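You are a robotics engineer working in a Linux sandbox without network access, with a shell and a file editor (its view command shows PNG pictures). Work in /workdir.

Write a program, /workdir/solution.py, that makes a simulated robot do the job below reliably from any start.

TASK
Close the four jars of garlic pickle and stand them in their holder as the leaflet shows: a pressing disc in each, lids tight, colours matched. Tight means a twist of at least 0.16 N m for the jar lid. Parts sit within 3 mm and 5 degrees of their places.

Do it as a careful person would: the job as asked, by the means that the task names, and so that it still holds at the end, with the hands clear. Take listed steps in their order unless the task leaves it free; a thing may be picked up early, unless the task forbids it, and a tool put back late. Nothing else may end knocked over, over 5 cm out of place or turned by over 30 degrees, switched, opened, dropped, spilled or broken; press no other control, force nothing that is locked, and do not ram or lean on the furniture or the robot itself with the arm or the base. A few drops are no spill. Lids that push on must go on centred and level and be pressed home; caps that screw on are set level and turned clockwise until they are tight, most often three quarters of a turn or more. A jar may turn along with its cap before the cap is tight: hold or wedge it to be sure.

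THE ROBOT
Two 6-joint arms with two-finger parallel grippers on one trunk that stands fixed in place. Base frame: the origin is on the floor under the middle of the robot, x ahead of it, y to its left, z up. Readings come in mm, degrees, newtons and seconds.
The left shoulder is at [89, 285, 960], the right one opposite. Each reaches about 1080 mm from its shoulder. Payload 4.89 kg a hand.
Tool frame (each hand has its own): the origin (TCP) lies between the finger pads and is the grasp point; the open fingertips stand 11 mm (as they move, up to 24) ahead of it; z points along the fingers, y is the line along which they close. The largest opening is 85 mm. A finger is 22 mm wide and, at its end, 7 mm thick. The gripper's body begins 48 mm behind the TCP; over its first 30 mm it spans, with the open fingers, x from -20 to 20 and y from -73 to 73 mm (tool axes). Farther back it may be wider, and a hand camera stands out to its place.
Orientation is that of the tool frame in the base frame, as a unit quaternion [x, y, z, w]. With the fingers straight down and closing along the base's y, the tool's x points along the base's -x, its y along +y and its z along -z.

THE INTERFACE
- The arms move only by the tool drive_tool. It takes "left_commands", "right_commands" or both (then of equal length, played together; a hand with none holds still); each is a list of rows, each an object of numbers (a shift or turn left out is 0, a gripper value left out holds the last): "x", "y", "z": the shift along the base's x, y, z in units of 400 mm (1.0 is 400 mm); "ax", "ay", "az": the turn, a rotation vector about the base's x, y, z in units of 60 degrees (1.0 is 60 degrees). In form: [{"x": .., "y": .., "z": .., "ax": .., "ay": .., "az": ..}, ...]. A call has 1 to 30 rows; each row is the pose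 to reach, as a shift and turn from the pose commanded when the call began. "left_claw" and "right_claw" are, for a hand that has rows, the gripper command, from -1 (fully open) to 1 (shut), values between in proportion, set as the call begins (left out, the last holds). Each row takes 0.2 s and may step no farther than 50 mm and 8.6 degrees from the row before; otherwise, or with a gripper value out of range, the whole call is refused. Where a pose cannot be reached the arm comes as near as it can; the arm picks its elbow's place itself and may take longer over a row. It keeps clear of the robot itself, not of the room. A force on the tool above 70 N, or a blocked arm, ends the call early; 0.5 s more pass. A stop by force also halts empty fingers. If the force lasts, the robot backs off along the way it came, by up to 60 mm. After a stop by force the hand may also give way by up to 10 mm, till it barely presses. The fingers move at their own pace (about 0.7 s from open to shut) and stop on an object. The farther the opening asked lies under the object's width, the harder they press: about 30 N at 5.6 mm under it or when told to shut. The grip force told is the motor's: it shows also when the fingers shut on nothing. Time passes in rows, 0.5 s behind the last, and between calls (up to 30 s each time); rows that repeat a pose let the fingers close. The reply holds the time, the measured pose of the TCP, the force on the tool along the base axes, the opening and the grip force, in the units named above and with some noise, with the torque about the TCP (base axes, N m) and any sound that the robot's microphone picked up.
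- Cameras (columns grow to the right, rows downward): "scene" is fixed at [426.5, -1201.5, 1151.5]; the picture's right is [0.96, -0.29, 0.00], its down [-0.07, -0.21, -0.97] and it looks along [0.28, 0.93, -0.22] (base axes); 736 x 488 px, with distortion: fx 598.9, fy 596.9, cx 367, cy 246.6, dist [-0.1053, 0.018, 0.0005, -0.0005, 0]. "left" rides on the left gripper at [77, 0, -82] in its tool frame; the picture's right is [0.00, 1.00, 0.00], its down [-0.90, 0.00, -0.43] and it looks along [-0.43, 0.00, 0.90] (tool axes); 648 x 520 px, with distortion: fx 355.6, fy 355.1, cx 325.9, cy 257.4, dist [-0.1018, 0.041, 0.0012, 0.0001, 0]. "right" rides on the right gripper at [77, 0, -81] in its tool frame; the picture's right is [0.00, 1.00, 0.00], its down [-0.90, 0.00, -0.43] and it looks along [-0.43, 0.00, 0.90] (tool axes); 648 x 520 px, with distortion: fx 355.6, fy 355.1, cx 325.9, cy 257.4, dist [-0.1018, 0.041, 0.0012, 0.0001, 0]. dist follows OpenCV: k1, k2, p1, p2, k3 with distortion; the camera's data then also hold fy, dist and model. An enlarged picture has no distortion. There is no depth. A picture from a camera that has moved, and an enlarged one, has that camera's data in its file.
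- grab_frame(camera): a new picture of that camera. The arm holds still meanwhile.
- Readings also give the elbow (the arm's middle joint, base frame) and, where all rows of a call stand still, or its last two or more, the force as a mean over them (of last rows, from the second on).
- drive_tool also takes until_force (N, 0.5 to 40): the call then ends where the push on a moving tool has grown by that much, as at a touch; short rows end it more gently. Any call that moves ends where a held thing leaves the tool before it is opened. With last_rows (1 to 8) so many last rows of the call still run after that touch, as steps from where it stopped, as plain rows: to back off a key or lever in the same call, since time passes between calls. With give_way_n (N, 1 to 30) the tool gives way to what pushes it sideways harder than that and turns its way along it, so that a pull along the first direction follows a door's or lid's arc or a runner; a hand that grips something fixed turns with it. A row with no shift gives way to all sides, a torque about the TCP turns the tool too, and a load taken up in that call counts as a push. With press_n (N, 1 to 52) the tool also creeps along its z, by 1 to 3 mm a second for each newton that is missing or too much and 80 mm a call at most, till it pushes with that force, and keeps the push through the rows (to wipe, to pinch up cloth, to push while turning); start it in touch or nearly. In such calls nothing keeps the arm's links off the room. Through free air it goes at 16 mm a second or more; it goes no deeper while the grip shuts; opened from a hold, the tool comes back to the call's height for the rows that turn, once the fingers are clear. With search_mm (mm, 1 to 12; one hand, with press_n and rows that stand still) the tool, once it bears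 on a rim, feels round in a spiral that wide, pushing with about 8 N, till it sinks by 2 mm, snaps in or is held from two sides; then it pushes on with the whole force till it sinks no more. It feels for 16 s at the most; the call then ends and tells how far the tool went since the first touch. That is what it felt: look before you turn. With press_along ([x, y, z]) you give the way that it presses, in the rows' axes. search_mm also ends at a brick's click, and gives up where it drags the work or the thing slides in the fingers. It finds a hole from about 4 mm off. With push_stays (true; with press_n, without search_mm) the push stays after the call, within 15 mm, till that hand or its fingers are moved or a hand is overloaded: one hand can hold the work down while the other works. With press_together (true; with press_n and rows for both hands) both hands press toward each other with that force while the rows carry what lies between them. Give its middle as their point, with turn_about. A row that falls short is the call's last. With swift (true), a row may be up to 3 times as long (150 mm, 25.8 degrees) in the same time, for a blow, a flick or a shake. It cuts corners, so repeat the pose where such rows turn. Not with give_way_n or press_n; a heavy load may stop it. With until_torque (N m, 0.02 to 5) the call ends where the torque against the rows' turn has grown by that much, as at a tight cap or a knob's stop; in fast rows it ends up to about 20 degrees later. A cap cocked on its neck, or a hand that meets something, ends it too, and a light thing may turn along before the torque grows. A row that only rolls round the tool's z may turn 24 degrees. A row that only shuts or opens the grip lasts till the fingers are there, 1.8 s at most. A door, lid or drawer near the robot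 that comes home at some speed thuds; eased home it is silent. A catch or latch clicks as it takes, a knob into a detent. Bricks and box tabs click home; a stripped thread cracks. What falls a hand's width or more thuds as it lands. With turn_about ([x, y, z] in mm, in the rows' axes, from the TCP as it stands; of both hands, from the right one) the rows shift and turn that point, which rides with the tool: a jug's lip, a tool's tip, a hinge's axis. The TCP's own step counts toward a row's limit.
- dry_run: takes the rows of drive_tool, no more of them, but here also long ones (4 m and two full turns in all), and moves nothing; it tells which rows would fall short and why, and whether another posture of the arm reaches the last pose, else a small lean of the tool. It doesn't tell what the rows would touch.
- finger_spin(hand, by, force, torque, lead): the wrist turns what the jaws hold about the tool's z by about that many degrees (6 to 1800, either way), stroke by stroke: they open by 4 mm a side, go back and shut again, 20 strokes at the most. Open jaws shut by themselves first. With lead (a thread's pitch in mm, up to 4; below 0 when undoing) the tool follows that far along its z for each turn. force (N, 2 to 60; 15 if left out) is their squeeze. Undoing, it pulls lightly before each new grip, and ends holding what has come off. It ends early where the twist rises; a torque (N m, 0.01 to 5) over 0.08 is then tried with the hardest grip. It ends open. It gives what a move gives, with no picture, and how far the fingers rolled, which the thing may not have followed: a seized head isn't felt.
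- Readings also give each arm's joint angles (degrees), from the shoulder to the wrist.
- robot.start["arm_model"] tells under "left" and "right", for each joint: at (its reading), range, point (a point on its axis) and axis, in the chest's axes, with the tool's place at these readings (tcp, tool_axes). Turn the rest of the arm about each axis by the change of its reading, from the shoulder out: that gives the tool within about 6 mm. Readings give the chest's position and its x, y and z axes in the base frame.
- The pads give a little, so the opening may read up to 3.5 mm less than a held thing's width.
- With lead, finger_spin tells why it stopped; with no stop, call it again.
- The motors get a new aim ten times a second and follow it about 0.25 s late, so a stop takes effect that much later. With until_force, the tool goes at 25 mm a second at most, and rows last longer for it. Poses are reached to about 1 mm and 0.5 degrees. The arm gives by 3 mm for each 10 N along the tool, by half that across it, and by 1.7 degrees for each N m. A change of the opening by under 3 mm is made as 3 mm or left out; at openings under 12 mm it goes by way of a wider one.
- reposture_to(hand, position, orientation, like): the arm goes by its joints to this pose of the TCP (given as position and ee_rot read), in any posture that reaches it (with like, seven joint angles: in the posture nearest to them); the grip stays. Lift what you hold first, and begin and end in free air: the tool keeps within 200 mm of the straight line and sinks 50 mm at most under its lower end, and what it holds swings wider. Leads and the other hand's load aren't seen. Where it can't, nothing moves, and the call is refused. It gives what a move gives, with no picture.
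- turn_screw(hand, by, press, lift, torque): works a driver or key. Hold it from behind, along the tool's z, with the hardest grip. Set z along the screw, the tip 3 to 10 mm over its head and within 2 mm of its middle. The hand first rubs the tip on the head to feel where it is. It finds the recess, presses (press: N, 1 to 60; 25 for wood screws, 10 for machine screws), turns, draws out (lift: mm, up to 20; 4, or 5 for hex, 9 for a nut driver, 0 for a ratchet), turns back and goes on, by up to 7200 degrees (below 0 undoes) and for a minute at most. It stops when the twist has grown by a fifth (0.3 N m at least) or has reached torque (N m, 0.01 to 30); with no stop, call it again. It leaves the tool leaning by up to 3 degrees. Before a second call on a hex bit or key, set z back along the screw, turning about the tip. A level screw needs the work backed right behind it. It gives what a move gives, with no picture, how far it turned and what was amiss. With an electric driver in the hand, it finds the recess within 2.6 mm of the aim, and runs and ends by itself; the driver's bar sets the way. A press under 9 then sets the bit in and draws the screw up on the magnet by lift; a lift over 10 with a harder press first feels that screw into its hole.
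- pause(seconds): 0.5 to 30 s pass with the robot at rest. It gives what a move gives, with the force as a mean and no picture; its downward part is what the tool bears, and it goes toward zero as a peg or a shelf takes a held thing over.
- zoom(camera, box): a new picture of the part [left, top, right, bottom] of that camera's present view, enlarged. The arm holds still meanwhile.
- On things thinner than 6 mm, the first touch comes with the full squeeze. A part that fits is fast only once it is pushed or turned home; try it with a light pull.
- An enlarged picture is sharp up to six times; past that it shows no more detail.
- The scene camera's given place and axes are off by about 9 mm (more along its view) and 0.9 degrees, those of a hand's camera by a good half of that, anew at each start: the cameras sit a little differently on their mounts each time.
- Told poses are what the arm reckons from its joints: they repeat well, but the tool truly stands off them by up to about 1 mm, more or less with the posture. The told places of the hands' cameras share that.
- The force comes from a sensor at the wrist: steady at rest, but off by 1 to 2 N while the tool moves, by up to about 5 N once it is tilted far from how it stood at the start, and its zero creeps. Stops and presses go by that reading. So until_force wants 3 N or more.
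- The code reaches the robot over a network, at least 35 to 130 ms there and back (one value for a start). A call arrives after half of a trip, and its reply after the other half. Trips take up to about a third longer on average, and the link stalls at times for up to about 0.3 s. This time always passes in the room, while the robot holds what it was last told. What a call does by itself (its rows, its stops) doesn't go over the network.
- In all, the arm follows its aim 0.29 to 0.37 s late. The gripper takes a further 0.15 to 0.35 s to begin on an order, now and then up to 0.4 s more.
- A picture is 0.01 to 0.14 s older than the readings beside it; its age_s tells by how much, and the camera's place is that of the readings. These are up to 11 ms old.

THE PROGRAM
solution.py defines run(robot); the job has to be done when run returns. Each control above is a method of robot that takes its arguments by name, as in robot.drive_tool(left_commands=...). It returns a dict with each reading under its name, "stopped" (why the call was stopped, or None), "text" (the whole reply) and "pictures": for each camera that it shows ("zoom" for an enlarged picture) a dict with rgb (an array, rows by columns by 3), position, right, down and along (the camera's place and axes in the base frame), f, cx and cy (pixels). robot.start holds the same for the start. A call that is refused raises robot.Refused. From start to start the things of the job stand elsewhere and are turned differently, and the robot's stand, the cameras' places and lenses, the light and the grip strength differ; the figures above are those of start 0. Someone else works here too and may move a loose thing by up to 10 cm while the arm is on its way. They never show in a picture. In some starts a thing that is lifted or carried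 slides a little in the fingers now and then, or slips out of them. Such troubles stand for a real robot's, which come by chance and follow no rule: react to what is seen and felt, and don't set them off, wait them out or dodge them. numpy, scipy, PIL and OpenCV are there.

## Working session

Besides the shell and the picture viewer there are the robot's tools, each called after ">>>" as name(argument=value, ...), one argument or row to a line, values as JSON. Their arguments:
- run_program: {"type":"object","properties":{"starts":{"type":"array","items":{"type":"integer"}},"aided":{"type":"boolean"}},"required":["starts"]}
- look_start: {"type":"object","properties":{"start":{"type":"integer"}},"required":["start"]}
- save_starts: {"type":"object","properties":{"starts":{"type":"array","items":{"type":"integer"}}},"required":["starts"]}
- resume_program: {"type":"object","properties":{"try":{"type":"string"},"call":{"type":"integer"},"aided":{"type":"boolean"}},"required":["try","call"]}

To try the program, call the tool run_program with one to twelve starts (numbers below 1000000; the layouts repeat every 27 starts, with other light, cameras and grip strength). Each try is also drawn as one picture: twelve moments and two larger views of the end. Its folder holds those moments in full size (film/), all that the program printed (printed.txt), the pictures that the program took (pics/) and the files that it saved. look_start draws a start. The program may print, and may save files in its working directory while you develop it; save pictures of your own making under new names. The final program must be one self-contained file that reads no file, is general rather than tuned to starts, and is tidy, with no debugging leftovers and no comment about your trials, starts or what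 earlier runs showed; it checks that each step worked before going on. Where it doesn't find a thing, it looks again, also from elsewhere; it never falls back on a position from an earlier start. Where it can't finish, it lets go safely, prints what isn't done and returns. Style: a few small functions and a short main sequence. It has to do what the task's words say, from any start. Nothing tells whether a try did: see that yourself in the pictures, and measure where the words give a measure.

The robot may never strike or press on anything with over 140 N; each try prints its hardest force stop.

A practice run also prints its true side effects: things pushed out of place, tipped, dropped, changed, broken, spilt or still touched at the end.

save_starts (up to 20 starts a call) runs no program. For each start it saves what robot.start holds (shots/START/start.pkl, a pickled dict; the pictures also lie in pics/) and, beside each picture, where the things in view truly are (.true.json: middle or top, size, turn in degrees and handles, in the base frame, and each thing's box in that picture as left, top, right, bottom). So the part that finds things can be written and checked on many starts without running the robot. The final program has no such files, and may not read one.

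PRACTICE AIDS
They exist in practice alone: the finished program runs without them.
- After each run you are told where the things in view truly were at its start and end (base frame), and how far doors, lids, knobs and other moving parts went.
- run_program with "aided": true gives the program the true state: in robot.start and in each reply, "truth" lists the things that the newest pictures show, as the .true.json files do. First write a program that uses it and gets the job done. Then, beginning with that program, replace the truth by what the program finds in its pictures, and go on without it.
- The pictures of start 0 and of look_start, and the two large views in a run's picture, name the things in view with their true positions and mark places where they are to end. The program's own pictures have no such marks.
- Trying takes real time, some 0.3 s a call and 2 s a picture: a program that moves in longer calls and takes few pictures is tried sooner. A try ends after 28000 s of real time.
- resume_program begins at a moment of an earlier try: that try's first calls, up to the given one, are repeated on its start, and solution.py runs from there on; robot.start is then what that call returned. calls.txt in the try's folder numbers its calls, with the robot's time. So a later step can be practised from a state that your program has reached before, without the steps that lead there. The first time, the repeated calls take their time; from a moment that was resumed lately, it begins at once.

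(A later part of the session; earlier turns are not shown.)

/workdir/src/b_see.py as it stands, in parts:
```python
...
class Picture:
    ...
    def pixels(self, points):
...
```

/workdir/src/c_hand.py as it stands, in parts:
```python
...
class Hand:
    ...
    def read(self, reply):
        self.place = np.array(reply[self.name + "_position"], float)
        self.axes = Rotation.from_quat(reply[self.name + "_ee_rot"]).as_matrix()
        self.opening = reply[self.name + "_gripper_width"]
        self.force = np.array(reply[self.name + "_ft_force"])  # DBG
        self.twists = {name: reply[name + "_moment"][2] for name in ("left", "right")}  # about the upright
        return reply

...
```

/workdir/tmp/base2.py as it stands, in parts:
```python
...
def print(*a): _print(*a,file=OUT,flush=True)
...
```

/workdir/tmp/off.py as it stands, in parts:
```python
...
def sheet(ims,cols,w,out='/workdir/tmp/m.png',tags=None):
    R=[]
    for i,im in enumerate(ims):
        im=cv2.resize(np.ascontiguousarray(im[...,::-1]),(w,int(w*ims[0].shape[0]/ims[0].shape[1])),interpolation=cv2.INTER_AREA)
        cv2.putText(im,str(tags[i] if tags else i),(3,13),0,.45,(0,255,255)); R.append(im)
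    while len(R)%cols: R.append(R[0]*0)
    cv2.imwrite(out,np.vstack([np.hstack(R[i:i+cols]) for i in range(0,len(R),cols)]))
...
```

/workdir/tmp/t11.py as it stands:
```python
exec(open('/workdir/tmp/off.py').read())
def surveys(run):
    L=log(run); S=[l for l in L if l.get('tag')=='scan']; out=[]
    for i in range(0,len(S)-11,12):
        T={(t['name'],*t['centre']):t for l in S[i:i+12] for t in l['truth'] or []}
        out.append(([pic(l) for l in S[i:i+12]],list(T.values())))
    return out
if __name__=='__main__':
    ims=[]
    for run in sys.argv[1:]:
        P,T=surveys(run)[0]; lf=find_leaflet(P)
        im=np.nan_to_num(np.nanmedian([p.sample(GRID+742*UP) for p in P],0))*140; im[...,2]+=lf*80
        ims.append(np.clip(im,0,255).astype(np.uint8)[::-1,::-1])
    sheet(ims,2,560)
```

>>> run_program(
  starts=[112,115,116,119,120,121,122,123,124,125,126,127],
  aided=true,
)

```text
start 112: the program ran to its end; ended at 1296 s after 790 calls; force stops 0; side effects: none; picture: runs/032_start112/film.png
truly, at the start (base frame, mm): wooden jar holder middle [885.0, 61.0, 752.0], turned -90.0 degrees; pickle jar middle [874.0, -156.0, 779.0], turned -92.0 degrees; pressing disc middle [846.0, -229.0, 749.0], turned -119.0 degrees; pickle jar middle [775.0, 275.0, 779.0], turned -82.0 degrees; pressing disc middle [756.0, 418.0, 749.0], turned -91.0 degrees; pickle jar middle [733.0, 132.0, 779.0], turned -120.0 degrees; pressing disc middle [976.0, -359.0, 749.0], turned -122.0 degrees; pickle jar middle [771.0, -262.0, 779.0], turned -40.0 degrees; pressing disc middle [934.0, 431.0, 749.0], turned -101.0 degrees; jar lid middle [929.0, 262.0, 747.0], turned -120.0 degrees; jar lid middle [956.0, -243.0, 747.0], turned -70.0 degrees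; jar lid middle [1015.0, -81.0, 747.0], turned -112.0 degrees; jar lid middle [1009.0, 358.0, 747.0], turned -66.0 degrees
truly, at the end (base frame, mm): wooden jar holder middle [887.0, 60.0, 752.0], turned -90.0 degrees; pickle jar middle [895.0, 169.0, 785.0], turned -92.0 degrees; pressing disc middle [895.0, 23.0, 815.0], turned -120.0 degrees; pickle jar middle [895.0, 97.0, 785.0], turned -107.0 degrees; pressing disc middle [894.0, 97.0, 815.0], turned -92.0 degrees; pickle jar middle [895.0, 23.0, 785.0], turned -138.0 degrees; pressing disc middle [895.0, -48.0, 815.0], turned -113.0 degrees; pickle jar middle [895.0, -48.0, 785.0], turned -32.0 degrees; pressing disc middle [895.0, 168.0, 815.0], turned -101.0 degrees; jar lid middle [895.0, 169.0, 822.0], turned -120.0 degrees; jar lid middle [895.0, 97.0, 822.0], turned -70.0 degrees; jar lid middle [895.0, 23.0, 822.0], turned -113.0 degrees; jar lid middle [895.0, -48.0, 822.0], turned -58.0 degrees
Setback: the red disc is not where it should be.

start 115: the program ran to its end; ended at 1248 s after 745 calls; force stops 0; side effects: none; picture: runs/032_start115/film.png
truly, at the start (base frame, mm): wooden jar holder middle [867.0, 46.0, 752.0], turned -83.0 degrees; pickle jar middle [860.0, -160.0, 779.0], turned -110.0 degrees; pressing disc middle [836.0, -348.0, 749.0], turned -102.0 degrees; pickle jar middle [729.0, 351.0, 779.0], turned -107.0 degrees; pressing disc middle [847.0, 469.0, 749.0], turned -103.0 degrees; pickle jar middle [790.0, 265.0, 779.0], turned -119.0 degrees; pressing disc middle [949.0, -317.0, 749.0], turned -123.0 degrees; pickle jar middle [762.0, -275.0, 779.0], turned -47.0 degrees; pressing disc middle [819.0, 341.0, 749.0], turned -73.0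 degrees; jar lid middle [982.0, 138.0, 747.0], turned -73.0 degrees; jar lid middle [859.0, -261.0, 747.0], turned -91.0 degrees; jar lid middle [951.0, -205.0, 747.0], turned -96.0 degrees; jar lid middle [952.0, 250.0, 747.0], turned -92.0 degrees
truly, at the end (base frame, mm): wooden jar holder middle [866.0, 44.0, 752.0], turned -83.0 degrees; pickle jar middle [860.0, 152.0, 785.0], turned -109.0 degrees; pressing disc middle [886.0, -63.0, 815.0], turned -97.0 degrees; pickle jar middle [869.0, 81.0, 785.0], turned -125.0 degrees; pressing disc middle [859.0, 152.0, 815.0], turned -102.0 degrees; pickle jar middle [878.0, 9.0, 785.0], turned -134.0 degrees; pressing disc middle [878.0, 9.0, 815.0], turned -122.0 degrees; pickle jar middle [887.0, -63.0, 785.0], turned -36.0 degrees; pressing disc middle [868.0, 80.0, 815.0], turned -74.0 degrees; jar lid middle [860.0, 152.0, 822.0], turned -73.0 degrees; jar lid middle [869.0, 81.0, 822.0], turned -92.0 degrees; jar lid middle [878.0, 9.0, 822.0], turned -96.0 degrees; jar lid middle [887.0, -63.0, 822.0], turned -87.0 degrees

start 116: the program ran to its end; ended at 1196 s after 742 calls; force stops 0; side effects: none; picture: runs/032_start116/film.png
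truly, at the start (base frame, mm): wooden jar holder middle [850.0, 53.0, 752.0], turned -107.0 degrees; pickle jar middle [763.0, -165.0, 779.0], turned -123.0 degrees; pressing disc middle [802.0, -346.0, 749.0], turned -82.0 degrees; pickle jar middle [784.0, 319.0, 779.0], turned -83.0 degrees; pressing disc middle [779.0, 408.0, 749.0], turned -68.0 degrees; pickle jar middle [861.0, 260.0, 779.0], turned -90.0 degrees; pressing disc middle [811.0, -289.0, 749.0], turned -77.0 degrees; pickle jar middle [847.0, -182.0, 779.0], turned -86.0 degrees; pressing disc middle [972.0, 384.0, 749.0], turned -116.0 degrees; jar lid middle [952.0, 266.0, 747.0], turned -96.0 degrees; jar lid middle [1054.0, -213.0, 747.0], turned -82.0 degrees; jar lid middle [972.0, -172.0, 747.0], turned -108.0 degrees; jar lid middle [881.0, 347.0, 747.0], turned -69.0 degrees
truly, at the end (base frame, mm): wooden jar holder middle [849.0, 53.0, 752.0], turned -107.0 degrees; pickle jar middle [887.0, 154.0, 785.0], turned -123.0 degrees; pressing disc middle [826.0, -53.0, 815.0], turned -80.0 degrees; pickle jar middle [868.0, 85.0, 785.0], turned -123.0 degrees; pressing disc middle [887.0, 154.0, 815.0], turned -68.0 degrees; pickle jar middle [846.0, 16.0, 785.0], turned -131.0 degrees; pickle jar middle [826.0, -53.0, 785.0], turned -84.0 degrees; jar lid middle [887.0, 154.0, 822.0], turned -96.0 degrees; jar lid middle [868.0, 85.0, 822.0], turned -73.0 degrees; jar lid middle [846.0, 16.0, 822.0], turned -108.0 degrees; jar lid middle [826.0, -53.0, 822.0], turned -77.0 degrees

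start 119: the program ran to its end; ended at 1262 s after 762 calls; force stops 0; side effects: none; picture: runs/032_start119/film.png
truly, at the start (base frame, mm): wooden jar holder middle [855.0, 57.0, 752.0], turned -91.0 degrees; pickle jar middle [763.0, -171.0, 779.0], turned -100.0 degrees; pressing disc middle [761.0, -339.0, 749.0], turned -75.0 degrees; pickle jar middle [739.0, 274.0, 779.0], turned -97.0 degrees; pressing disc middle [819.0, 365.0, 749.0], turned -89.0 degrees; pickle jar middle [734.0, 163.0, 779.0], turned -57.0 degrees; pressing disc middle [1017.0, -231.0, 749.0], turned -125.0 degrees; pickle jar middle [773.0, -264.0, 779.0], turned -97.0 degrees; pressing disc middle [949.0, 467.0, 749.0], turned -99.0 degrees; jar lid middle [959.0, 232.0, 747.0], turned -88.0 degrees; jar lid middle [884.0, -245.0, 747.0], turned -105.0 degrees; jar lid middle [992.0, -111.0, 747.0], turned -90.0 degrees; jar lid middle [943.0, 338.0, 747.0], turned -85.0 degrees
truly, at the end (base frame, mm): wooden jar holder middle [855.0, 56.0, 752.0], turned -91.0 degrees; pickle jar middle [864.0, 164.0, 785.0], turned -100.0 degrees; pressing disc middle [860.0, -54.0, 815.0], turned -74.0 degrees; pickle jar middle [862.0, 92.0, 785.0], turned -122.0 degrees; pressing disc middle [863.0, 92.0, 815.0], turned -90.0 degrees; pickle jar middle [863.0, 19.0, 785.0], turned -82.0 degrees; pressing disc middle [864.0, 20.0, 815.0], turned -127.0 degrees; pickle jar middle [861.0, -53.0, 785.0], turned -97.0 degrees; pressing disc middle [864.0, 163.0, 815.0], turned -98.0 degrees; jar lid middle [864.0, 164.0, 822.0], turned -88.0 degrees; jar lid middle [862.0, 92.0, 822.0], turned -107.0 degrees; jar lid middle [863.0, 19.0, 822.0], turned -93.0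 degrees; jar lid middle [861.0, -53.0, 822.0], turned -85.0 degrees

start 120: the program ran to its end; ended at 1298 s after 806 calls; force stops 0; side effects: none; picture: runs/032_start120/film.png
truly, at the start (base frame, mm): wooden jar holder middle [872.0, 58.0, 752.0], turned -111.0 degrees; pickle jar middle [843.0, -151.0, 779.0], turned -118.0 degrees; pressing disc middle [780.0, -300.0, 749.0], turned -90.0 degrees; pickle jar middle [858.0, 359.0, 779.0], turned -82.0 degrees; pressing disc middle [724.0, 349.0, 749.0], turned -112.0 degrees; pickle jar middle [849.0, 263.0, 779.0], turned -87.0 degrees; pressing disc middle [979.0, -247.0, 749.0], turned -121.0 degrees; pickle jar middle [792.0, -237.0, 779.0], turned -95.0 degrees; pressing disc middle [852.0, 469.0, 749.0], turned -55.0 degrees; jar lid middle [958.0, 268.0, 747.0], turned -80.0 degrees; jar lid middle [876.0, -239.0, 747.0], turned -66.0 degrees; jar lid middle [1010.0, -154.0, 747.0], turned -89.0 degrees; jar lid middle [969.0, 359.0, 747.0], turned -81.0 degrees
truly, at the end (base frame, mm): wooden jar holder middle [873.0, 56.0, 752.0], turned -111.0 degrees; pressing disc middle [843.0, -49.0, 815.0], turned -89.0 degrees; pickle jar middle [894.0, 87.0, 785.0], turned -117.0 degrees; pressing disc middle [919.0, 154.0, 815.0], turned -103.0 degrees; pickle jar middle [869.0, 19.0, 785.0], turned -129.0 degrees; pickle jar middle [843.0, -49.0, 785.0], turned -94.0 degrees; pressing disc middle [894.0, 87.0, 815.0], turned 158.0 degrees; jar lid middle [843.0, -49.0, 822.0], turned -88.0 degrees
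Setback: the left hand did not get there: stopped in row 5 (left hand): the held thing left the tool; the commanded pose is now the measured one.

start 121: the program ran to its end; ended at 1185 s after 728 calls; force stops 0; side effects: none; picture: runs/032_start121/film.png
truly, at the start (base frame, mm): wooden jar holder middle [907.0, 58.0, 752.0], turned -106.0 degrees; pickle jar middle [802.0, -157.0, 779.0], turned -129.0 degrees; pressing disc middle [743.0, -233.0, 749.0], turned -105.0 degrees; pickle jar middle [791.0, 349.0, 779.0], turned -88.0 degrees; pressing disc middle [855.0, 455.0, 749.0], turned -118.0 degrees; pickle jar middle [754.0, 224.0, 779.0], turned -100.0 degrees; pressing disc middle [857.0, -339.0, 749.0], turned -111.0 degrees; pickle jar middle [836.0, -250.0, 779.0], turned -58.0 degrees; pressing disc middle [962.0, 452.0, 749.0], turned -66.0 degrees; jar lid middle [997.0, 267.0, 747.0], turned -108.0 degrees; jar lid middle [965.0, -255.0, 747.0], turned -85.0 degrees; jar lid middle [926.0, -156.0, 747.0], turned -64.0 degrees; jar lid middle [852.0, 271.0, 747.0], turned -90.0 degrees
truly, at the end (base frame, mm): wooden jar holder middle [907.0, 58.0, 752.0], turned -106.0 degrees; pickle jar middle [943.0, 161.0, 785.0], turned -129.0 degrees; pressing disc middle [904.0, 22.0, 815.0], turned -105.0 degrees; pickle jar middle [924.0, 92.0, 785.0], turned -128.0 degrees; pressing disc middle [943.0, 161.0, 815.0], turned -118.0 degrees; pickle jar middle [904.0, 22.0, 785.0], turned -132.0 degrees; pressing disc middle [886.0, -47.0, 815.0], turned -112.0 degrees; pickle jar middle [886.0, -47.0, 785.0], turned -59.0 degrees; pressing disc middle [924.0, 91.0, 815.0], turned -67.0 degrees; jar lid middle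 [943.0, 161.0, 822.0], turned -109.0 degrees; jar lid middle [924.0, 92.0, 822.0], turned -86.0 degrees; jar lid middle [904.0, 22.0, 822.0], turned -65.0 degrees; jar lid middle [886.0, -47.0, 822.0], turned -98.0 degrees

start 122: the program ran to its end; ended at 1267 s after 756 calls; force stops 0; side effects: none; picture: runs/032_start122/film.png
truly, at the start (base frame, mm): wooden jar holder middle [892.0, 45.0, 752.0], turned -98.0 degrees; pickle jar middle [777.0, -181.0, 779.0], turned -116.0 degrees; pressing disc middle [761.0, -300.0, 749.0], turned -60.0 degrees; pickle jar middle [761.0, 283.0, 779.0], turned -130.0 degrees; pressing disc middle [790.0, 368.0, 749.0], turned -84.0 degrees; pickle jar middle [747.0, 186.0, 779.0], turned -114.0 degrees; pressing disc middle [877.0, -319.0, 749.0], turned -53.0 degrees; pickle jar middle [860.0, -206.0, 779.0], turned -86.0 degrees; pressing disc middle [911.0, 397.0, 749.0], turned -109.0 degrees; jar lid middle [871.0, 308.0, 747.0], turned -103.0 degrees; jar lid middle [992.0, -267.0, 747.0], turned -86.0 degrees; jar lid middle [956.0, -175.0, 747.0], turned -67.0 degrees; jar lid middle [950.0, 256.0, 747.0], turned -69.0 degrees
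truly, at the end (base frame, mm): wooden jar holder middle [892.0, 46.0, 752.0], turned -97.0 degrees; pickle jar middle [904.0, 80.0, 785.0], turned -156.0 degrees; pressing disc middle [904.0, 80.0, 815.0], turned -84.0 degrees; pickle jar middle [896.0, 10.0, 785.0], turned -139.0 degrees; pressing disc middle [886.0, -62.0, 815.0], turned -49.0 degrees; pickle jar middle [886.0, -62.0, 785.0], turned -87.0 degrees; pressing disc middle [914.0, 151.0, 815.0], turned -110.0 degrees; jar lid middle [914.0, 152.0, 822.0], turned -104.0 degrees; jar lid middle [904.0, 80.0, 822.0], turned -88.0 degrees; jar lid middle [896.0, 10.0, 822.0], turned -65.0 degrees; jar lid middle [886.0, -62.0, 822.0], turned -70.0 degrees

start 123: the program ran to its end; ended at 1241 s after 877 calls; force stops 0; side effects: none; picture: runs/032_start123/film.png
truly, at the start (base frame, mm): wooden jar holder middle [874.0, 60.0, 752.0], turned -75.0 degrees; pickle jar middle [789.0, -148.0, 779.0], turned -125.0 degrees; pressing disc middle [858.0, -368.0, 749.0], turned -72.0 degrees; pickle jar middle [837.0, 351.0, 779.0], turned -97.0 degrees; pressing disc middle [915.0, 336.0, 749.0], turned -83.0 degrees; pickle jar middle [742.0, 133.0, 779.0], turned -85.0 degrees; pressing disc middle [965.0, -329.0, 749.0], turned -106.0 degrees; pickle jar middle [756.0, -254.0, 779.0], turned -80.0 degrees; pressing disc middle [972.0, 347.0, 749.0], turned -87.0 degrees; jar lid middle [906.0, 276.0, 747.0], turned -91.0 degrees; jar lid middle [893.0, -228.0, 747.0], turned -95.0 degrees; jar lid middle [901.0, -144.0, 747.0], turned -89.0 degrees; jar lid middle [1006.0, 275.0, 747.0], turned -70.0 degrees
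truly, at the end (base frame, mm): wooden jar holder middle [874.0, 60.0, 752.0], turned -75.0 degrees; pickle jar middle [854.0, 167.0, 785.0], turned -124.0 degrees; pressing disc middle [858.0, -368.0, 749.0], turned -72.0 degrees; pickle jar middle [872.0, 97.0, 785.0], turned -105.0 degrees; pressing disc middle [924.0, 334.0, 750.0], turned -116.0 degrees; pickle jar middle [891.0, 27.0, 785.0], turned -93.0 degrees; pressing disc middle [965.0, -329.0, 749.0], turned -106.0 degrees; pickle jar middle [910.0, -43.0, 785.0], turned -65.0 degrees; pressing disc middle [855.0, 167.0, 815.0], turned -87.0 degrees; jar lid middle [906.0, 276.0, 747.0], turned -91.0 degrees; jar lid middle [893.0, -228.0, 747.0], turned -95.0 degrees; jar lid middle [901.0, -144.0, 747.0], turned -89.0 degrees; jar lid middle [1006.0, 275.0, 747.0], turned -70.0 degrees
Setback: the left hand did not get there: stopped in row 6 (left hand): the held thing left the tool; the commanded pose is now the measured one.
Setback: the yellow disc is not where it should be.
Setback: the yellow disc is not where it should be.
Setback: the yellow disc is not where it should be.
Setback: the yellow disc is not where it should be.
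Setback: the yellow disc is not where it should be.
Setback: the yellow disc is not where it should be.
Setback: the yellow disc is not where it should be.
Setback: the yellow disc is not where it should be.
Setback: the yellow disc is not where it should be.
Setback: the yellow disc is not where it should be.
Setback: the yellow disc is not where it should be.
Setback: the yellow disc is not where it should be.
Setback: the yellow disc is not where it should be.
Setback: the yellow disc is not where it should be.
Setback: the yellow disc is not where it should be.
Setback: the yellow disc is not where it should be.
Setback: the yellow disc is not where it should be.
Setback: the yellow disc is not where it should be.
Setback: the yellow disc is not where it should be.
Setback: the yellow disc is not where it should be.
Setback: the yellow disc is not where it should be.
Setback: the yellow disc is not where it should be.
Setback: the yellow disc is not where it should be.
Not done: the red jar lacks a lid.
Not done: the yellow jar lacks a disc and a lid.
Not done: the green jar lacks a disc and a lid.
Not done: the blue jar lacks a disc and a lid.

start 124: the program ran to its end; ended at 1243 s after 749 calls; force stops 0; side effects: none; picture: runs/032_start124/film.png
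truly, at the start (base frame, mm): wooden jar holder middle [861.0, 51.0, 752.0], turned -100.0 degrees; pickle jar middle [840.0, -157.0, 779.0], turned -104.0 degrees; pressing disc middle [872.0, -325.0, 749.0], turned -96.0 degrees; pickle jar middle [854.0, 352.0, 779.0], turned -83.0 degrees; pressing disc middle [758.0, 403.0, 749.0], turned -113.0 degrees; pickle jar middle [820.0, 259.0, 779.0], turned -89.0 degrees; pressing disc middle [808.0, -346.0, 749.0], turned -107.0 degrees; pickle jar middle [737.0, -197.0, 779.0], turned -107.0 degrees; pressing disc middle [824.0, 432.0, 749.0], turned -57.0 degrees; jar lid middle [956.0, 266.0, 747.0], turned -113.0 degrees; jar lid middle [1035.0, -193.0, 747.0], turned -120.0 degrees; jar lid middle [933.0, -186.0, 747.0], turned -121.0 degrees; jar lid middle [976.0, 349.0, 747.0], turned -90.0 degrees
truly, at the end (base frame, mm): wooden jar holder middle [860.0, 50.0, 752.0], turned -100.0 degrees; pickle jar middle [885.0, 156.0, 785.0], turned -110.0 degrees; pressing disc middle [861.0, 13.0, 815.0], turned -108.0 degrees; pickle jar middle [873.0, 85.0, 785.0], turned -105.0 degrees; pressing disc middle [873.0, 85.0, 815.0], turned -112.0 degrees; pickle jar middle [861.0, 13.0, 785.0], turned -124.0 degrees; pickle jar middle [850.0, -58.0, 785.0], turned -108.0 degrees; pressing disc middle [884.0, 156.0, 815.0], turned -64.0 degrees; jar lid middle [885.0, 156.0, 822.0], turned -121.0 degrees; jar lid middle [873.0, 85.0, 822.0], turned -97.0 degrees; jar lid middle [861.0, 13.0, 822.0], turned -132.0 degrees; jar lid middle [850.0, -58.0, 822.0], turned -92.0 degrees

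start 125: the program ran to its end; ended at 1528 s after 919 calls; force stops 0; side effects: none; picture: runs/032_start125/film.png
truly, at the start (base frame, mm): wooden jar holder middle [905.0, 58.0, 752.0], turned -82.0 degrees; pickle jar middle [776.0, -79.0, 779.0], turned -88.0 degrees; pressing disc middle [879.0, -250.0, 749.0], turned -61.0 degrees; pickle jar middle [807.0, 355.0, 779.0], turned -100.0 degrees; pressing disc middle [721.0, 341.0, 749.0], turned -58.0 degrees; pickle jar middle [845.0, 266.0, 779.0], turned -63.0 degrees; pressing disc middle [919.0, -370.0, 749.0], turned -55.0 degrees; pickle jar middle [778.0, -221.0, 779.0], turned -51.0 degrees; pressing disc middle [916.0, 468.0, 749.0], turned -78.0 degrees; jar lid middle [928.0, 254.0, 747.0], turned -89.0 degrees; jar lid middle [869.0, -172.0, 747.0], turned -84.0 degrees; jar lid middle [961.0, -175.0, 747.0], turned -126.0 degrees; jar lid middle [947.0, 347.0, 747.0], turned -81.0 degrees
truly, at the end (base frame, mm): wooden jar holder middle [905.0, 57.0, 752.0], turned -83.0 degrees; pickle jar middle [898.0, 164.0, 785.0], turned -90.0 degrees; pressing disc middle [918.0, 22.0, 815.0], turned -62.0 degrees; pickle jar middle [908.0, 93.0, 785.0], turned -108.0 degrees; pressing disc middle [908.0, 93.0, 815.0], turned -57.0 degrees; pickle jar middle [917.0, 22.0, 785.0], turned -81.0 degrees; pressing disc middle [928.0, -49.0, 815.0], turned -49.0 degrees; pickle jar middle [928.0, -49.0, 785.0], turned -55.0 degrees; jar lid middle [898.0, 164.0, 822.0], turned -83.0 degrees; jar lid middle [908.0, 93.0, 822.0], turned -85.0 degrees; jar lid middle [917.0, 22.0, 822.0], turned -127.0 degrees; jar lid middle [928.0, -49.0, 822.0], turned -73.0 degrees
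Setback: the right hand did not get there: stopped in row 5 (right hand): the held thing left the tool; the commanded pose is now the measured one.
Setback: the left hand did not get there: stopped in row 5 (left hand): the held thing left the tool; the commanded pose is now the measured one.

start 126: the program ran to its end; ended at 1298 s after 788 calls; force stops 0; side effects: none; picture: runs/032_start126/film.png
truly, at the start (base frame, mm): wooden jar holder middle [834.0, 58.0, 752.0], turned -85.0 degrees; pickle jar middle [835.0, -147.0, 779.0], turned -109.0 degrees; pressing disc middle [842.0, -345.0, 749.0], turned -66.0 degrees; pickle jar middle [768.0, 355.0, 779.0], turned -93.0 degrees; pressing disc middle [861.0, 454.0, 749.0], turned -58.0 degrees; pickle jar middle [869.0, 262.0, 779.0], turned -88.0 degrees; pressing disc middle [917.0, -364.0, 749.0], turned -76.0 degrees; pickle jar middle [840.0, -240.0, 779.0], turned -78.0 degrees; pressing disc middle [964.0, 344.0, 749.0], turned -52.0 degrees; jar lid middle [943.0, 206.0, 747.0], turned -95.0 degrees; jar lid middle [914.0, -262.0, 747.0], turned -85.0 degrees; jar lid middle [941.0, -179.0, 747.0], turned -67.0 degrees; jar lid middle [1056.0, 347.0, 747.0], turned -82.0 degrees
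truly, at the end (base frame, mm): wooden jar holder middle [833.0, 58.0, 752.0], turned -86.0 degrees; pickle jar middle [832.0, 167.0, 785.0], turned -109.0 degrees; pickle jar middle [838.0, 95.0, 785.0], turned -109.0 degrees; pressing disc middle [832.0, 167.0, 815.0], turned -59.0 degrees; pickle jar middle [843.0, 23.0, 785.0], turned -107.0 degrees; pressing disc middle [849.0, -48.0, 815.0], turned -77.0 degrees; pickle jar middle [849.0, -48.0, 785.0], turned -69.0 degrees; jar lid middle [832.0, 167.0, 822.0], turned -97.0 degrees; jar lid middle [838.0, 95.0, 822.0], turned -86.0 degrees; jar lid middle [843.0, 23.0, 822.0], turned -68.0 degrees; jar lid middle [849.0, -48.0, 822.0], turned -107.0 degrees

start 127: the program ran to its end; ended at 1236 s after 754 calls; force stops 0; side effects: none; picture: runs/032_start127/film.png
truly, at the start (base frame, mm): wooden jar holder middle [896.0, 49.0, 752.0], turned -112.0 degrees; pickle jar middle [772.0, -184.0, 779.0], turned -115.0 degrees; pressing disc middle [964.0, -258.0, 749.0], turned -74.0 degrees; pickle jar middle [771.0, 367.0, 779.0], turned -88.0 degrees; pressing disc middle [944.0, 366.0, 749.0], turned -77.0 degrees; pickle jar middle [746.0, 188.0, 779.0], turned -61.0 degrees; pressing disc middle [890.0, -343.0, 749.0], turned -71.0 degrees; pickle jar middle [780.0, -270.0, 779.0], turned -65.0 degrees; pressing disc middle [839.0, 411.0, 749.0], turned -79.0 degrees; jar lid middle [874.0, 251.0, 747.0], turned -79.0 degrees; jar lid middle [869.0, -227.0, 747.0], turned -105.0 degrees; jar lid middle [947.0, -165.0, 747.0], turned -100.0 degrees; jar lid middle [1030.0, 252.0, 747.0], turned -109.0 degrees
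truly, at the end (base frame, mm): wooden jar holder middle [896.0, 49.0, 752.0], turned -112.0 degrees; pickle jar middle [918.0, 79.0, 785.0], turned -129.0 degrees; pressing disc middle [917.0, 79.0, 815.0], turned -82.0 degrees; pickle jar middle [891.0, 13.0, 785.0], turned -99.0 degrees; pickle jar middle [863.0, -55.0, 785.0], turned -67.0 degrees; pressing disc middle [943.0, 147.0, 815.0], turned -81.0 degrees; jar lid middle [944.0, 147.0, 822.0], turned -88.0 degrees; jar lid middle [863.0, -55.0, 822.0], turned -126.0 degrees
```

```bash
cd /workdir; python3 tmp/an.py 032_start{112,115,116,119,120,121,122,124,125,126,127} | grep -v " end;" | cut -c1-140; grep -E "overturned" runs/032_start123/out.txt | head -8; grep -m1 truth runs/032_start123/out.txt | cut -c1-500
```

```text
##### 032_start112
202 == add_disc red
   211 look#44 c132 red disc [939.8 444.3 740. ] moved [ 5.8 12.3 0. ] s 0.30 err [ 6.8 -46.7 0. ] tilt 0 yaw -100
   211 SETBACK the red disc is not where it should be
1034 == stand green
   1062 down green closed jar [ 0.5 0.2 15.6] [0.7 0.6 0.7]
   1064 searched {} [ 0.6 -0.6 5. ] [ 1.8 1.1 -0.6]
1238 == stand blue
   1266 down blue closed jar [ 0.1 0.3 14.2] [ 1.3 0.5 -0.9]
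   1268 searched {} [0.4 0.2 0.1] [ 0.1 -0.5 9.9]
1290 == stand blue
##### 032_start115
602 == stand red
   626 down red closed jar [ 0.6 0.3 14.5] [ 0. -0.1 -3.4]
   628 searched {} [ 0. 0.5 -0.1] [-2.2 -0.7 7.5]
792 == stand yellow
   815 down yellow closed jar [ 0.3 -0.3 14.7] [ 0.5 0.3 -2.9]
   818 searched {} [ 0.5 -0.3 -0.1] [-2.3 0.2 6.8]
1242 == stand blue
##### 032_start116
761 == stand yellow
   789 down yellow closed jar [ 0.2 0.1 15.3] [ 0.7 -0.6 -1.4]
   791 searched {} [ 0.3 -0.1 0.2] [-1.1 -1.4 6.2]
1139 == stand blue
   1168 down blue closed jar [ 0.3 0.8 14.4] [ 1.1 -0.9 -2. ]
   1170 searched {} [0.3 0.1 0.1] [-0.5 -1.4 7. ]
1192 == stand blue
##### 032_start119
1002 == stand green
   1031 down green closed jar [ 0.7 -0.1 15.5] [-1.3 -0.8 -1.1]
   1033 searched {} [ 0.8 0.2 -0.2] [0. 0.6 7.1]
1257 == stand blue
##### 032_start120
69 == stand red
   99 held#24 c61 red jar [914.4 158.3 851. ] moved [-2.4 1.9 -5. ] s 0.84 was 0.66 err [-0.6 1.3 0. ] tilt 2 yaw -126
109 == stand yellow
   128 held#30 c81 yellow jar [892.5 91.3 849.3] moved [ 0.3 1.8 -3.9] s 0.80 was 0.60 err [0.5 2.3 0.3] tilt 2 yaw -115
   133 down yellow jar [ 0.2 0.5 14.4] [-0.1 0.3 -0.5]
   135 searched {} [0.1 0. 3.4] [-0.8 0.4 -0.6]
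   135 held#31 c85 yellow jar [892.5 89.9 749.4] moved [0. 0. 0.] s 0.79 was 0.80 err [0.5 2.9 0.4] tilt 2 yaw -115
201 == add_disc red
   217 ! left call 140 stopped in row 5 (left hand): the held thing left the tool; the commanded pose is now the measured one
   220 SETBACK the left hand did not get there: stopped in row 5 (left hand): the held thing left the tool; the commanded pose is now the me
840 == stand yellow
   863 held#133 c555 yellow closed jar [891.4 84.7 848.9] moved [-0.8 -1. -7.2] s 1.21 was 0.62 err [-0.6 -1.3 -0.1] tilt 1 yaw -117
   867 down yellow closed jar [-0.2 -0.2 14.1] [ 1.2 -1.6 0.7]
   870 searched {} [-0.3 -0.1 2.6] [ 1.4 -1.2 -0.5]
1040 == stand green
   1068 down green closed jar [ 0.3 -0.2 14.2] [ 1.7 -0.8 -0.8]
   1070 searched {} [ 0.1 -0.5 13.9] [-0.8 -2.5 7. ]
   1074 ! right call 677 stopped in row 8 (right hand): it sank and bears again, or is held from two sides; the commanded pose is now the me
1292 == stand blue
##### 032_start121
1180 == stand blue
##### 032_start122
1003 == stand green
   1032 down green closed jar [ 0.7 -0. 19.8] [ 0.1 0.1 -1.6]
   1034 searched {} [ 0.8 -0.1 5. ] [-1.6 0.6 8.4]
   1034 held#133 c628 green closed jar [895.1 7.8 745.5] moved [-0.1 -0.1 -5.6] s 1.16 was 0.84 err [ 0.1 -1.2 -0.5] tilt 1 yaw -139
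1040 == tighten blue
   1055 held#137 c642 blue capped jar [885. -62.7 829.3] moved [ -0.8 -1.2 -25.2] s 1.28 was 0.41 err [-1. -0.7 -0.7] tilt 0 yaw -86
1261 == stand blue
##### 032_start124
285 == add_disc blue
   313 look#67 c210 blue disc [851.4 -59. 806. ] moved [ 0. -0.2 0. ] s 0.81 err [ 0.4 -3. 0. ] tilt 0 yaw -105
372 == add_lid green
   377 look#80 c255 green lid [ 933.1 -189.1 740. ] moved [ 1.1 -1.1 0. ] s 1.16 err [ 0.1 -3.1 0. ] tilt 0 yaw -121
814 == tighten green
   823 look#120 c519 green capped jar [861.4 10.8 746. ] moved [-0.4 -0.4 0. ] s 1.13 err [ 1.4 -3.2 0. ] tilt 0 yaw -114
1237 == stand blue
   1240 look#151 c748 blue closed jar [850.2 -61. 746. ] moved [-0.6 -1.8 0. ] s 1.25 err [ 0.2 -3. 0. ] tilt 0 yaw -108
##### 032_start125
112 == stand yellow
   137 down yellow jar [ 0.6 -0.2 15.1] [-0.8 1.6 -0.6]
   139 searched {} [ 0.7 -0.2 -0.1] [-3.9 1.8 8.8]
175 == stand blue
   194 ! right call 119 stopped in row 5 (right hand): the held thing left the tool; the commanded pose is now the measured one
   197 SETBACK the right hand did not get there: stopped in row 5 (right hand): the held thing left the tool; the commanded pose is now the 
471 == add_disc yellow
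   484 ! left call 290 stopped in row 5 (left hand): the held thing left the tool; the commanded pose is now the measured one
   488 SETBACK the left hand did not get there: stopped in row 5 (left hand): the held thing left the tool; the commanded pose is now the me
579 == add_disc blue
   604 down blue disc [ 0. -0.3 3. ] [ 1.6 -0.1 0.8]
   607 searched {} [ 0.1 -0.3 2.8] [-0.1 -0.8 9.9]
   607 held#120 c379 blue disc [927.8 -49.8 808.9] moved [0. 0. 0.] s 0.99 was 0.94 err [-0.2 -0.8 2.9] tilt 0 yaw -55
1075 == stand yellow
   1091 held#170 c672 yellow closed jar [667.9 30.1 849. ] moved [-0.1 0.8 -6.5] s 1.24 was 0.64 err [-1.1 0.1 -0. ] tilt 1 yaw -92
1468 == stand blue
   1498 down blue closed jar [ 0.2 -0.4 4.4] [ 1. -0.6 -0.4]
   1500 searched {} [ 0.5 -0.2 4.3] [ 1.2 -0.1 6.5]
   1500 held#201 c904 blue closed jar [926.8 -51.1 745.5] moved [-0.5 -1. -4.8] s 1.23 was 0.61 err [-0.2 -1.1 -0.5] tilt 1 yaw -55
1523 == stand blue
##### 032_start126
   70 found solid [ 840. -240.] 0.59
1293 == stand blue
##### 032_start127
69 == stand red
   104 down red jar [ 0.2 0.1 14.4] [-0.4 0.3 -2.2]
   106 searched {} [ 0.2 -0.2 -0.4] [-0.3 -0.1 8.1]
982 == stand green
   1006 held#133 c621 green closed jar [888.7 8.6 846.4] moved [-1.4 -2.3 -8.8] s 1.23 was 0.56 err [-0.3 -3.4 -0.6] tilt 1 yaw -99
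   1010 down green closed jar [-0.3 -0.4 14.3] [-0.9 -0.5 -1.2]
   1012 searched {} [ 0.3 -1.2 13.2] [-3.5 -3.8 7. ]
   1012 held#134 c625 green closed jar [890.2 9. 759.2] moved [0. 0. 0.] s 1.14 was 1.14 err [-0.8 -3. -0.8] tilt 1 yaw -99
   1015 ! right call 626 stopped in row 8 (right hand): it sank and bears again, or is held from two sides; the commanded pose is now the me
   1015 searched {'search_mm': 4} [ 0.2 -0.2 -1.4] [-0.5 0.1 1.1]
1231 == stand blue
263 truth [('holder', 874, 60, 752, -75, 0), ('jar', 854, 167, 785, -124, 0), ('disc', 858, -368, 749, -72, 0), ('jar', 872, 97, 785, -105, 0), ('disc', 924, 334, 750, -116, 130), ('jar', 891, 27, 785, -93, 0), ('disc', 965, -329, 749, -106, 0), ('jar', 910, -43, 785, -65, 0), ('disc', 855, 167, 815, -87, 0), ('lid', 906, 276, 747, -91, 0), ('lid', 893, -228, 747, -95, 0), ('lid', 901, -144, 747, -89, 0), ('lid', 1006, 275, 747, -70, 0), ('leaflet', 1130, -10, 873, -89, 0)]
```

```bash
cd /workdir; cat > tmp/t44.py <<'E'
exec(open('/workdir/tmp/t11.py').read().split("if __name__")[0])
P,T=surveys('032_start123')[1]; ims=[]; c=np.array([924,334,750.]); n=0
print([t for t in T if t['name'].endswith('disc')])
for p in sorted(P,key=lambda p:np.linalg.norm(p.place-c)):
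    u=p.pixels(c).astype(int); r=int(355*60/np.linalg.norm(p.place-c))
    if r<u[0]<648-r and r<u[1]<440-r and n<5:
        ims.append(cv2.resize(np.clip(p.rgb[u[1]-r:u[1]+r,u[0]-r:u[0]+r]*130,0,255).astype(np.uint8),(220,220),interpolation=cv2.INTER_CUBIC)); n+=1
sheet(ims,5,220)
E
python3 tmp/t44.py
```

```text
[{'name': 'pressing disc', 'centre': [858.0, -368.0, 749.0], 'size': [35.0, 35.0, 18.0], 'yaw': -72.0, 'tilt': 0, 'foot_top_z': [740.0, 758.0]}, {'name': 'pressing disc', 'centre': [924.0, 334.0, 750.0], 'size': [35.0, 35.0, 18.0], 'yaw': -116.0, 'tilt': 130, 'foot_top_z': [726.0, 773.0]}, {'name': 'pressing disc', 'centre': [965.0, -329.0, 749.0], 'size': [35.0, 35.0, 18.0], 'yaw': -106.0, 'tilt': 0, 'foot_top_z': [740.0, 758.0]}, {'name': 'pressing disc', 'centre': [855.0, 167.0, 815.0], 'size': [35.0, 35.0, 18.0], 'yaw': -87.0, 'tilt': 0, 'foot_top_z': [806.0, 824.0]}]
```

View /workdir/tmp/m.png

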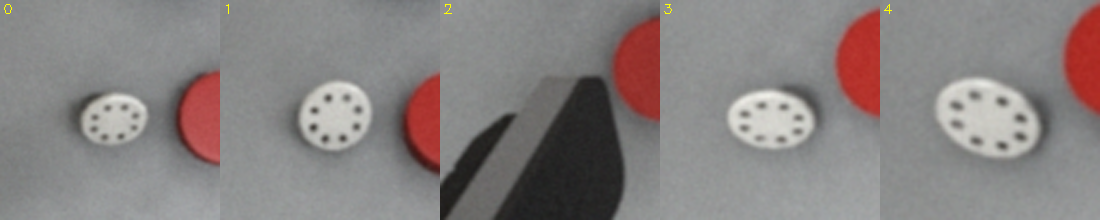

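```bash
cd /workdir; ls; cat build.sh; wc -l src/*; ls runs | tail -20; grep -n "found white\|found" runs/032_start123/out.txt | head -60
```

```text
build.sh
pics
runs
shots
solution.py
src
start0
tmp
#!/bin/bash
cd /workdir
if [ "$1" = final ]; then cat src/[a-y]_*.py | grep -v '# DBG$' > solution.py; else cat src/[a-z]_*.py > solution.py; fi
python3 -m py_compile solution.py && rm -rf __pycache__ && wc -l solution.py
   90 src/a_head.py
  301 src/b_see.py
  166 src/c_hand.py
  435 src/d_job.py
   44 src/z_dbg.py
 1036 total
026_start24
026_start25
026_start26
027_start108
028_start113
029_start25
030_start108
031_start108
032_start112
032_start115
032_start116
032_start119
032_start120
032_start121
032_start122
032_start123
032_start124
032_start125
032_start126
032_start127
8:73   found white [ 858. -368.] 1.0
9:73   found white [ 966. -328.] 1.0
10:73   found white [972. 348.] 0.99
11:73   found white [916. 334.] 0.99
12:73   found green [ 900. -144.] 0.97
13:73   found red [906. 276.] 0.93
14:73   found blue [1006.  274.] 0.9
15:73   found yellow [ 892. -226.] 0.89
16:73   found solid [742. 134.] 0.79
17:73   found solid [838. 350.] 0.75
18:73   found solid [ 758. -254.] 0.73
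19:73   found solid [ 788. -150.] 0.72
80:292   found white [ 966. -328.] 1.0
81:292   found white [ 858. -366.] 1.0
82:292   found green [ 900. -144.] 0.97
83:292   found red [906. 276.] 0.93
84:292   found blue [1006.  274.] 0.9
85:292   found yellow [ 894. -226.] 0.89
86:292   found white [924. 334.] 0.78
98:334   found white [ 966. -328.] 1.0
99:334   found white [ 858. -368.] 1.0
100:334   found green [ 900. -144.] 0.96
101:334   found red [906. 276.] 0.93
102:334   found blue [1006.  274.] 0.92
103:334   found yellow [ 892. -226.] 0.88
104:334   found white [922. 334.] 0.77
116:375   found white [ 858. -368.] 1.0
117:375   found white [ 968. -328.] 0.99
118:375   found green [ 900. -144.] 0.97
119:375   found red [906. 276.] 0.92
120:375   found blue [1006.  274.] 0.92
121:375   found yellow [ 892. -226.] 0.89
122:375   found white [924. 336.] 0.77
134:417   found white [ 858. -368.] 1.0
135:417   found white [ 966. -328.] 1.0
136:417   found green [ 900. -144.] 0.97
137:417   found red [906. 276.] 0.93
138:417   found blue [1006.  274.] 0.9
139:417   found yellow [ 892. -226.] 0.88
140:417   found white [924. 334.] 0.77
152:459   found white [ 966. -328.] 1.0
153:459   found white [ 858. -368.] 1.0
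154:459   found green [ 900. -144.] 0.97
155:459   found red [906. 276.] 0.93
156:459   found blue [1006.  274.] 0.9
157:459   found yellow [ 894. -226.] 0.89
158:459   found white [924. 334.] 0.78
170:500   found white [ 966. -328.] 1.0
171:500   found white [ 858. -368.] 1.0
172:500   found green [ 900. -144.] 0.96
173:500   found red [906. 276.] 0.93
174:500   found blue [1006.  274.] 0.93
175:500   found yellow [ 892. -226.] 0.88
176:500   found white [924. 334.] 0.78
188:543   found white [ 858. -368.] 1.0
189:543   found white [ 966. -328.] 1.0
190:543   found green [ 900. -144.] 0.97
191:543   found red [906. 276.] 0.92
192:543   found blue [1006.  274.] 0.91
193:543   found yellow [ 892. -226.] 0.89
```

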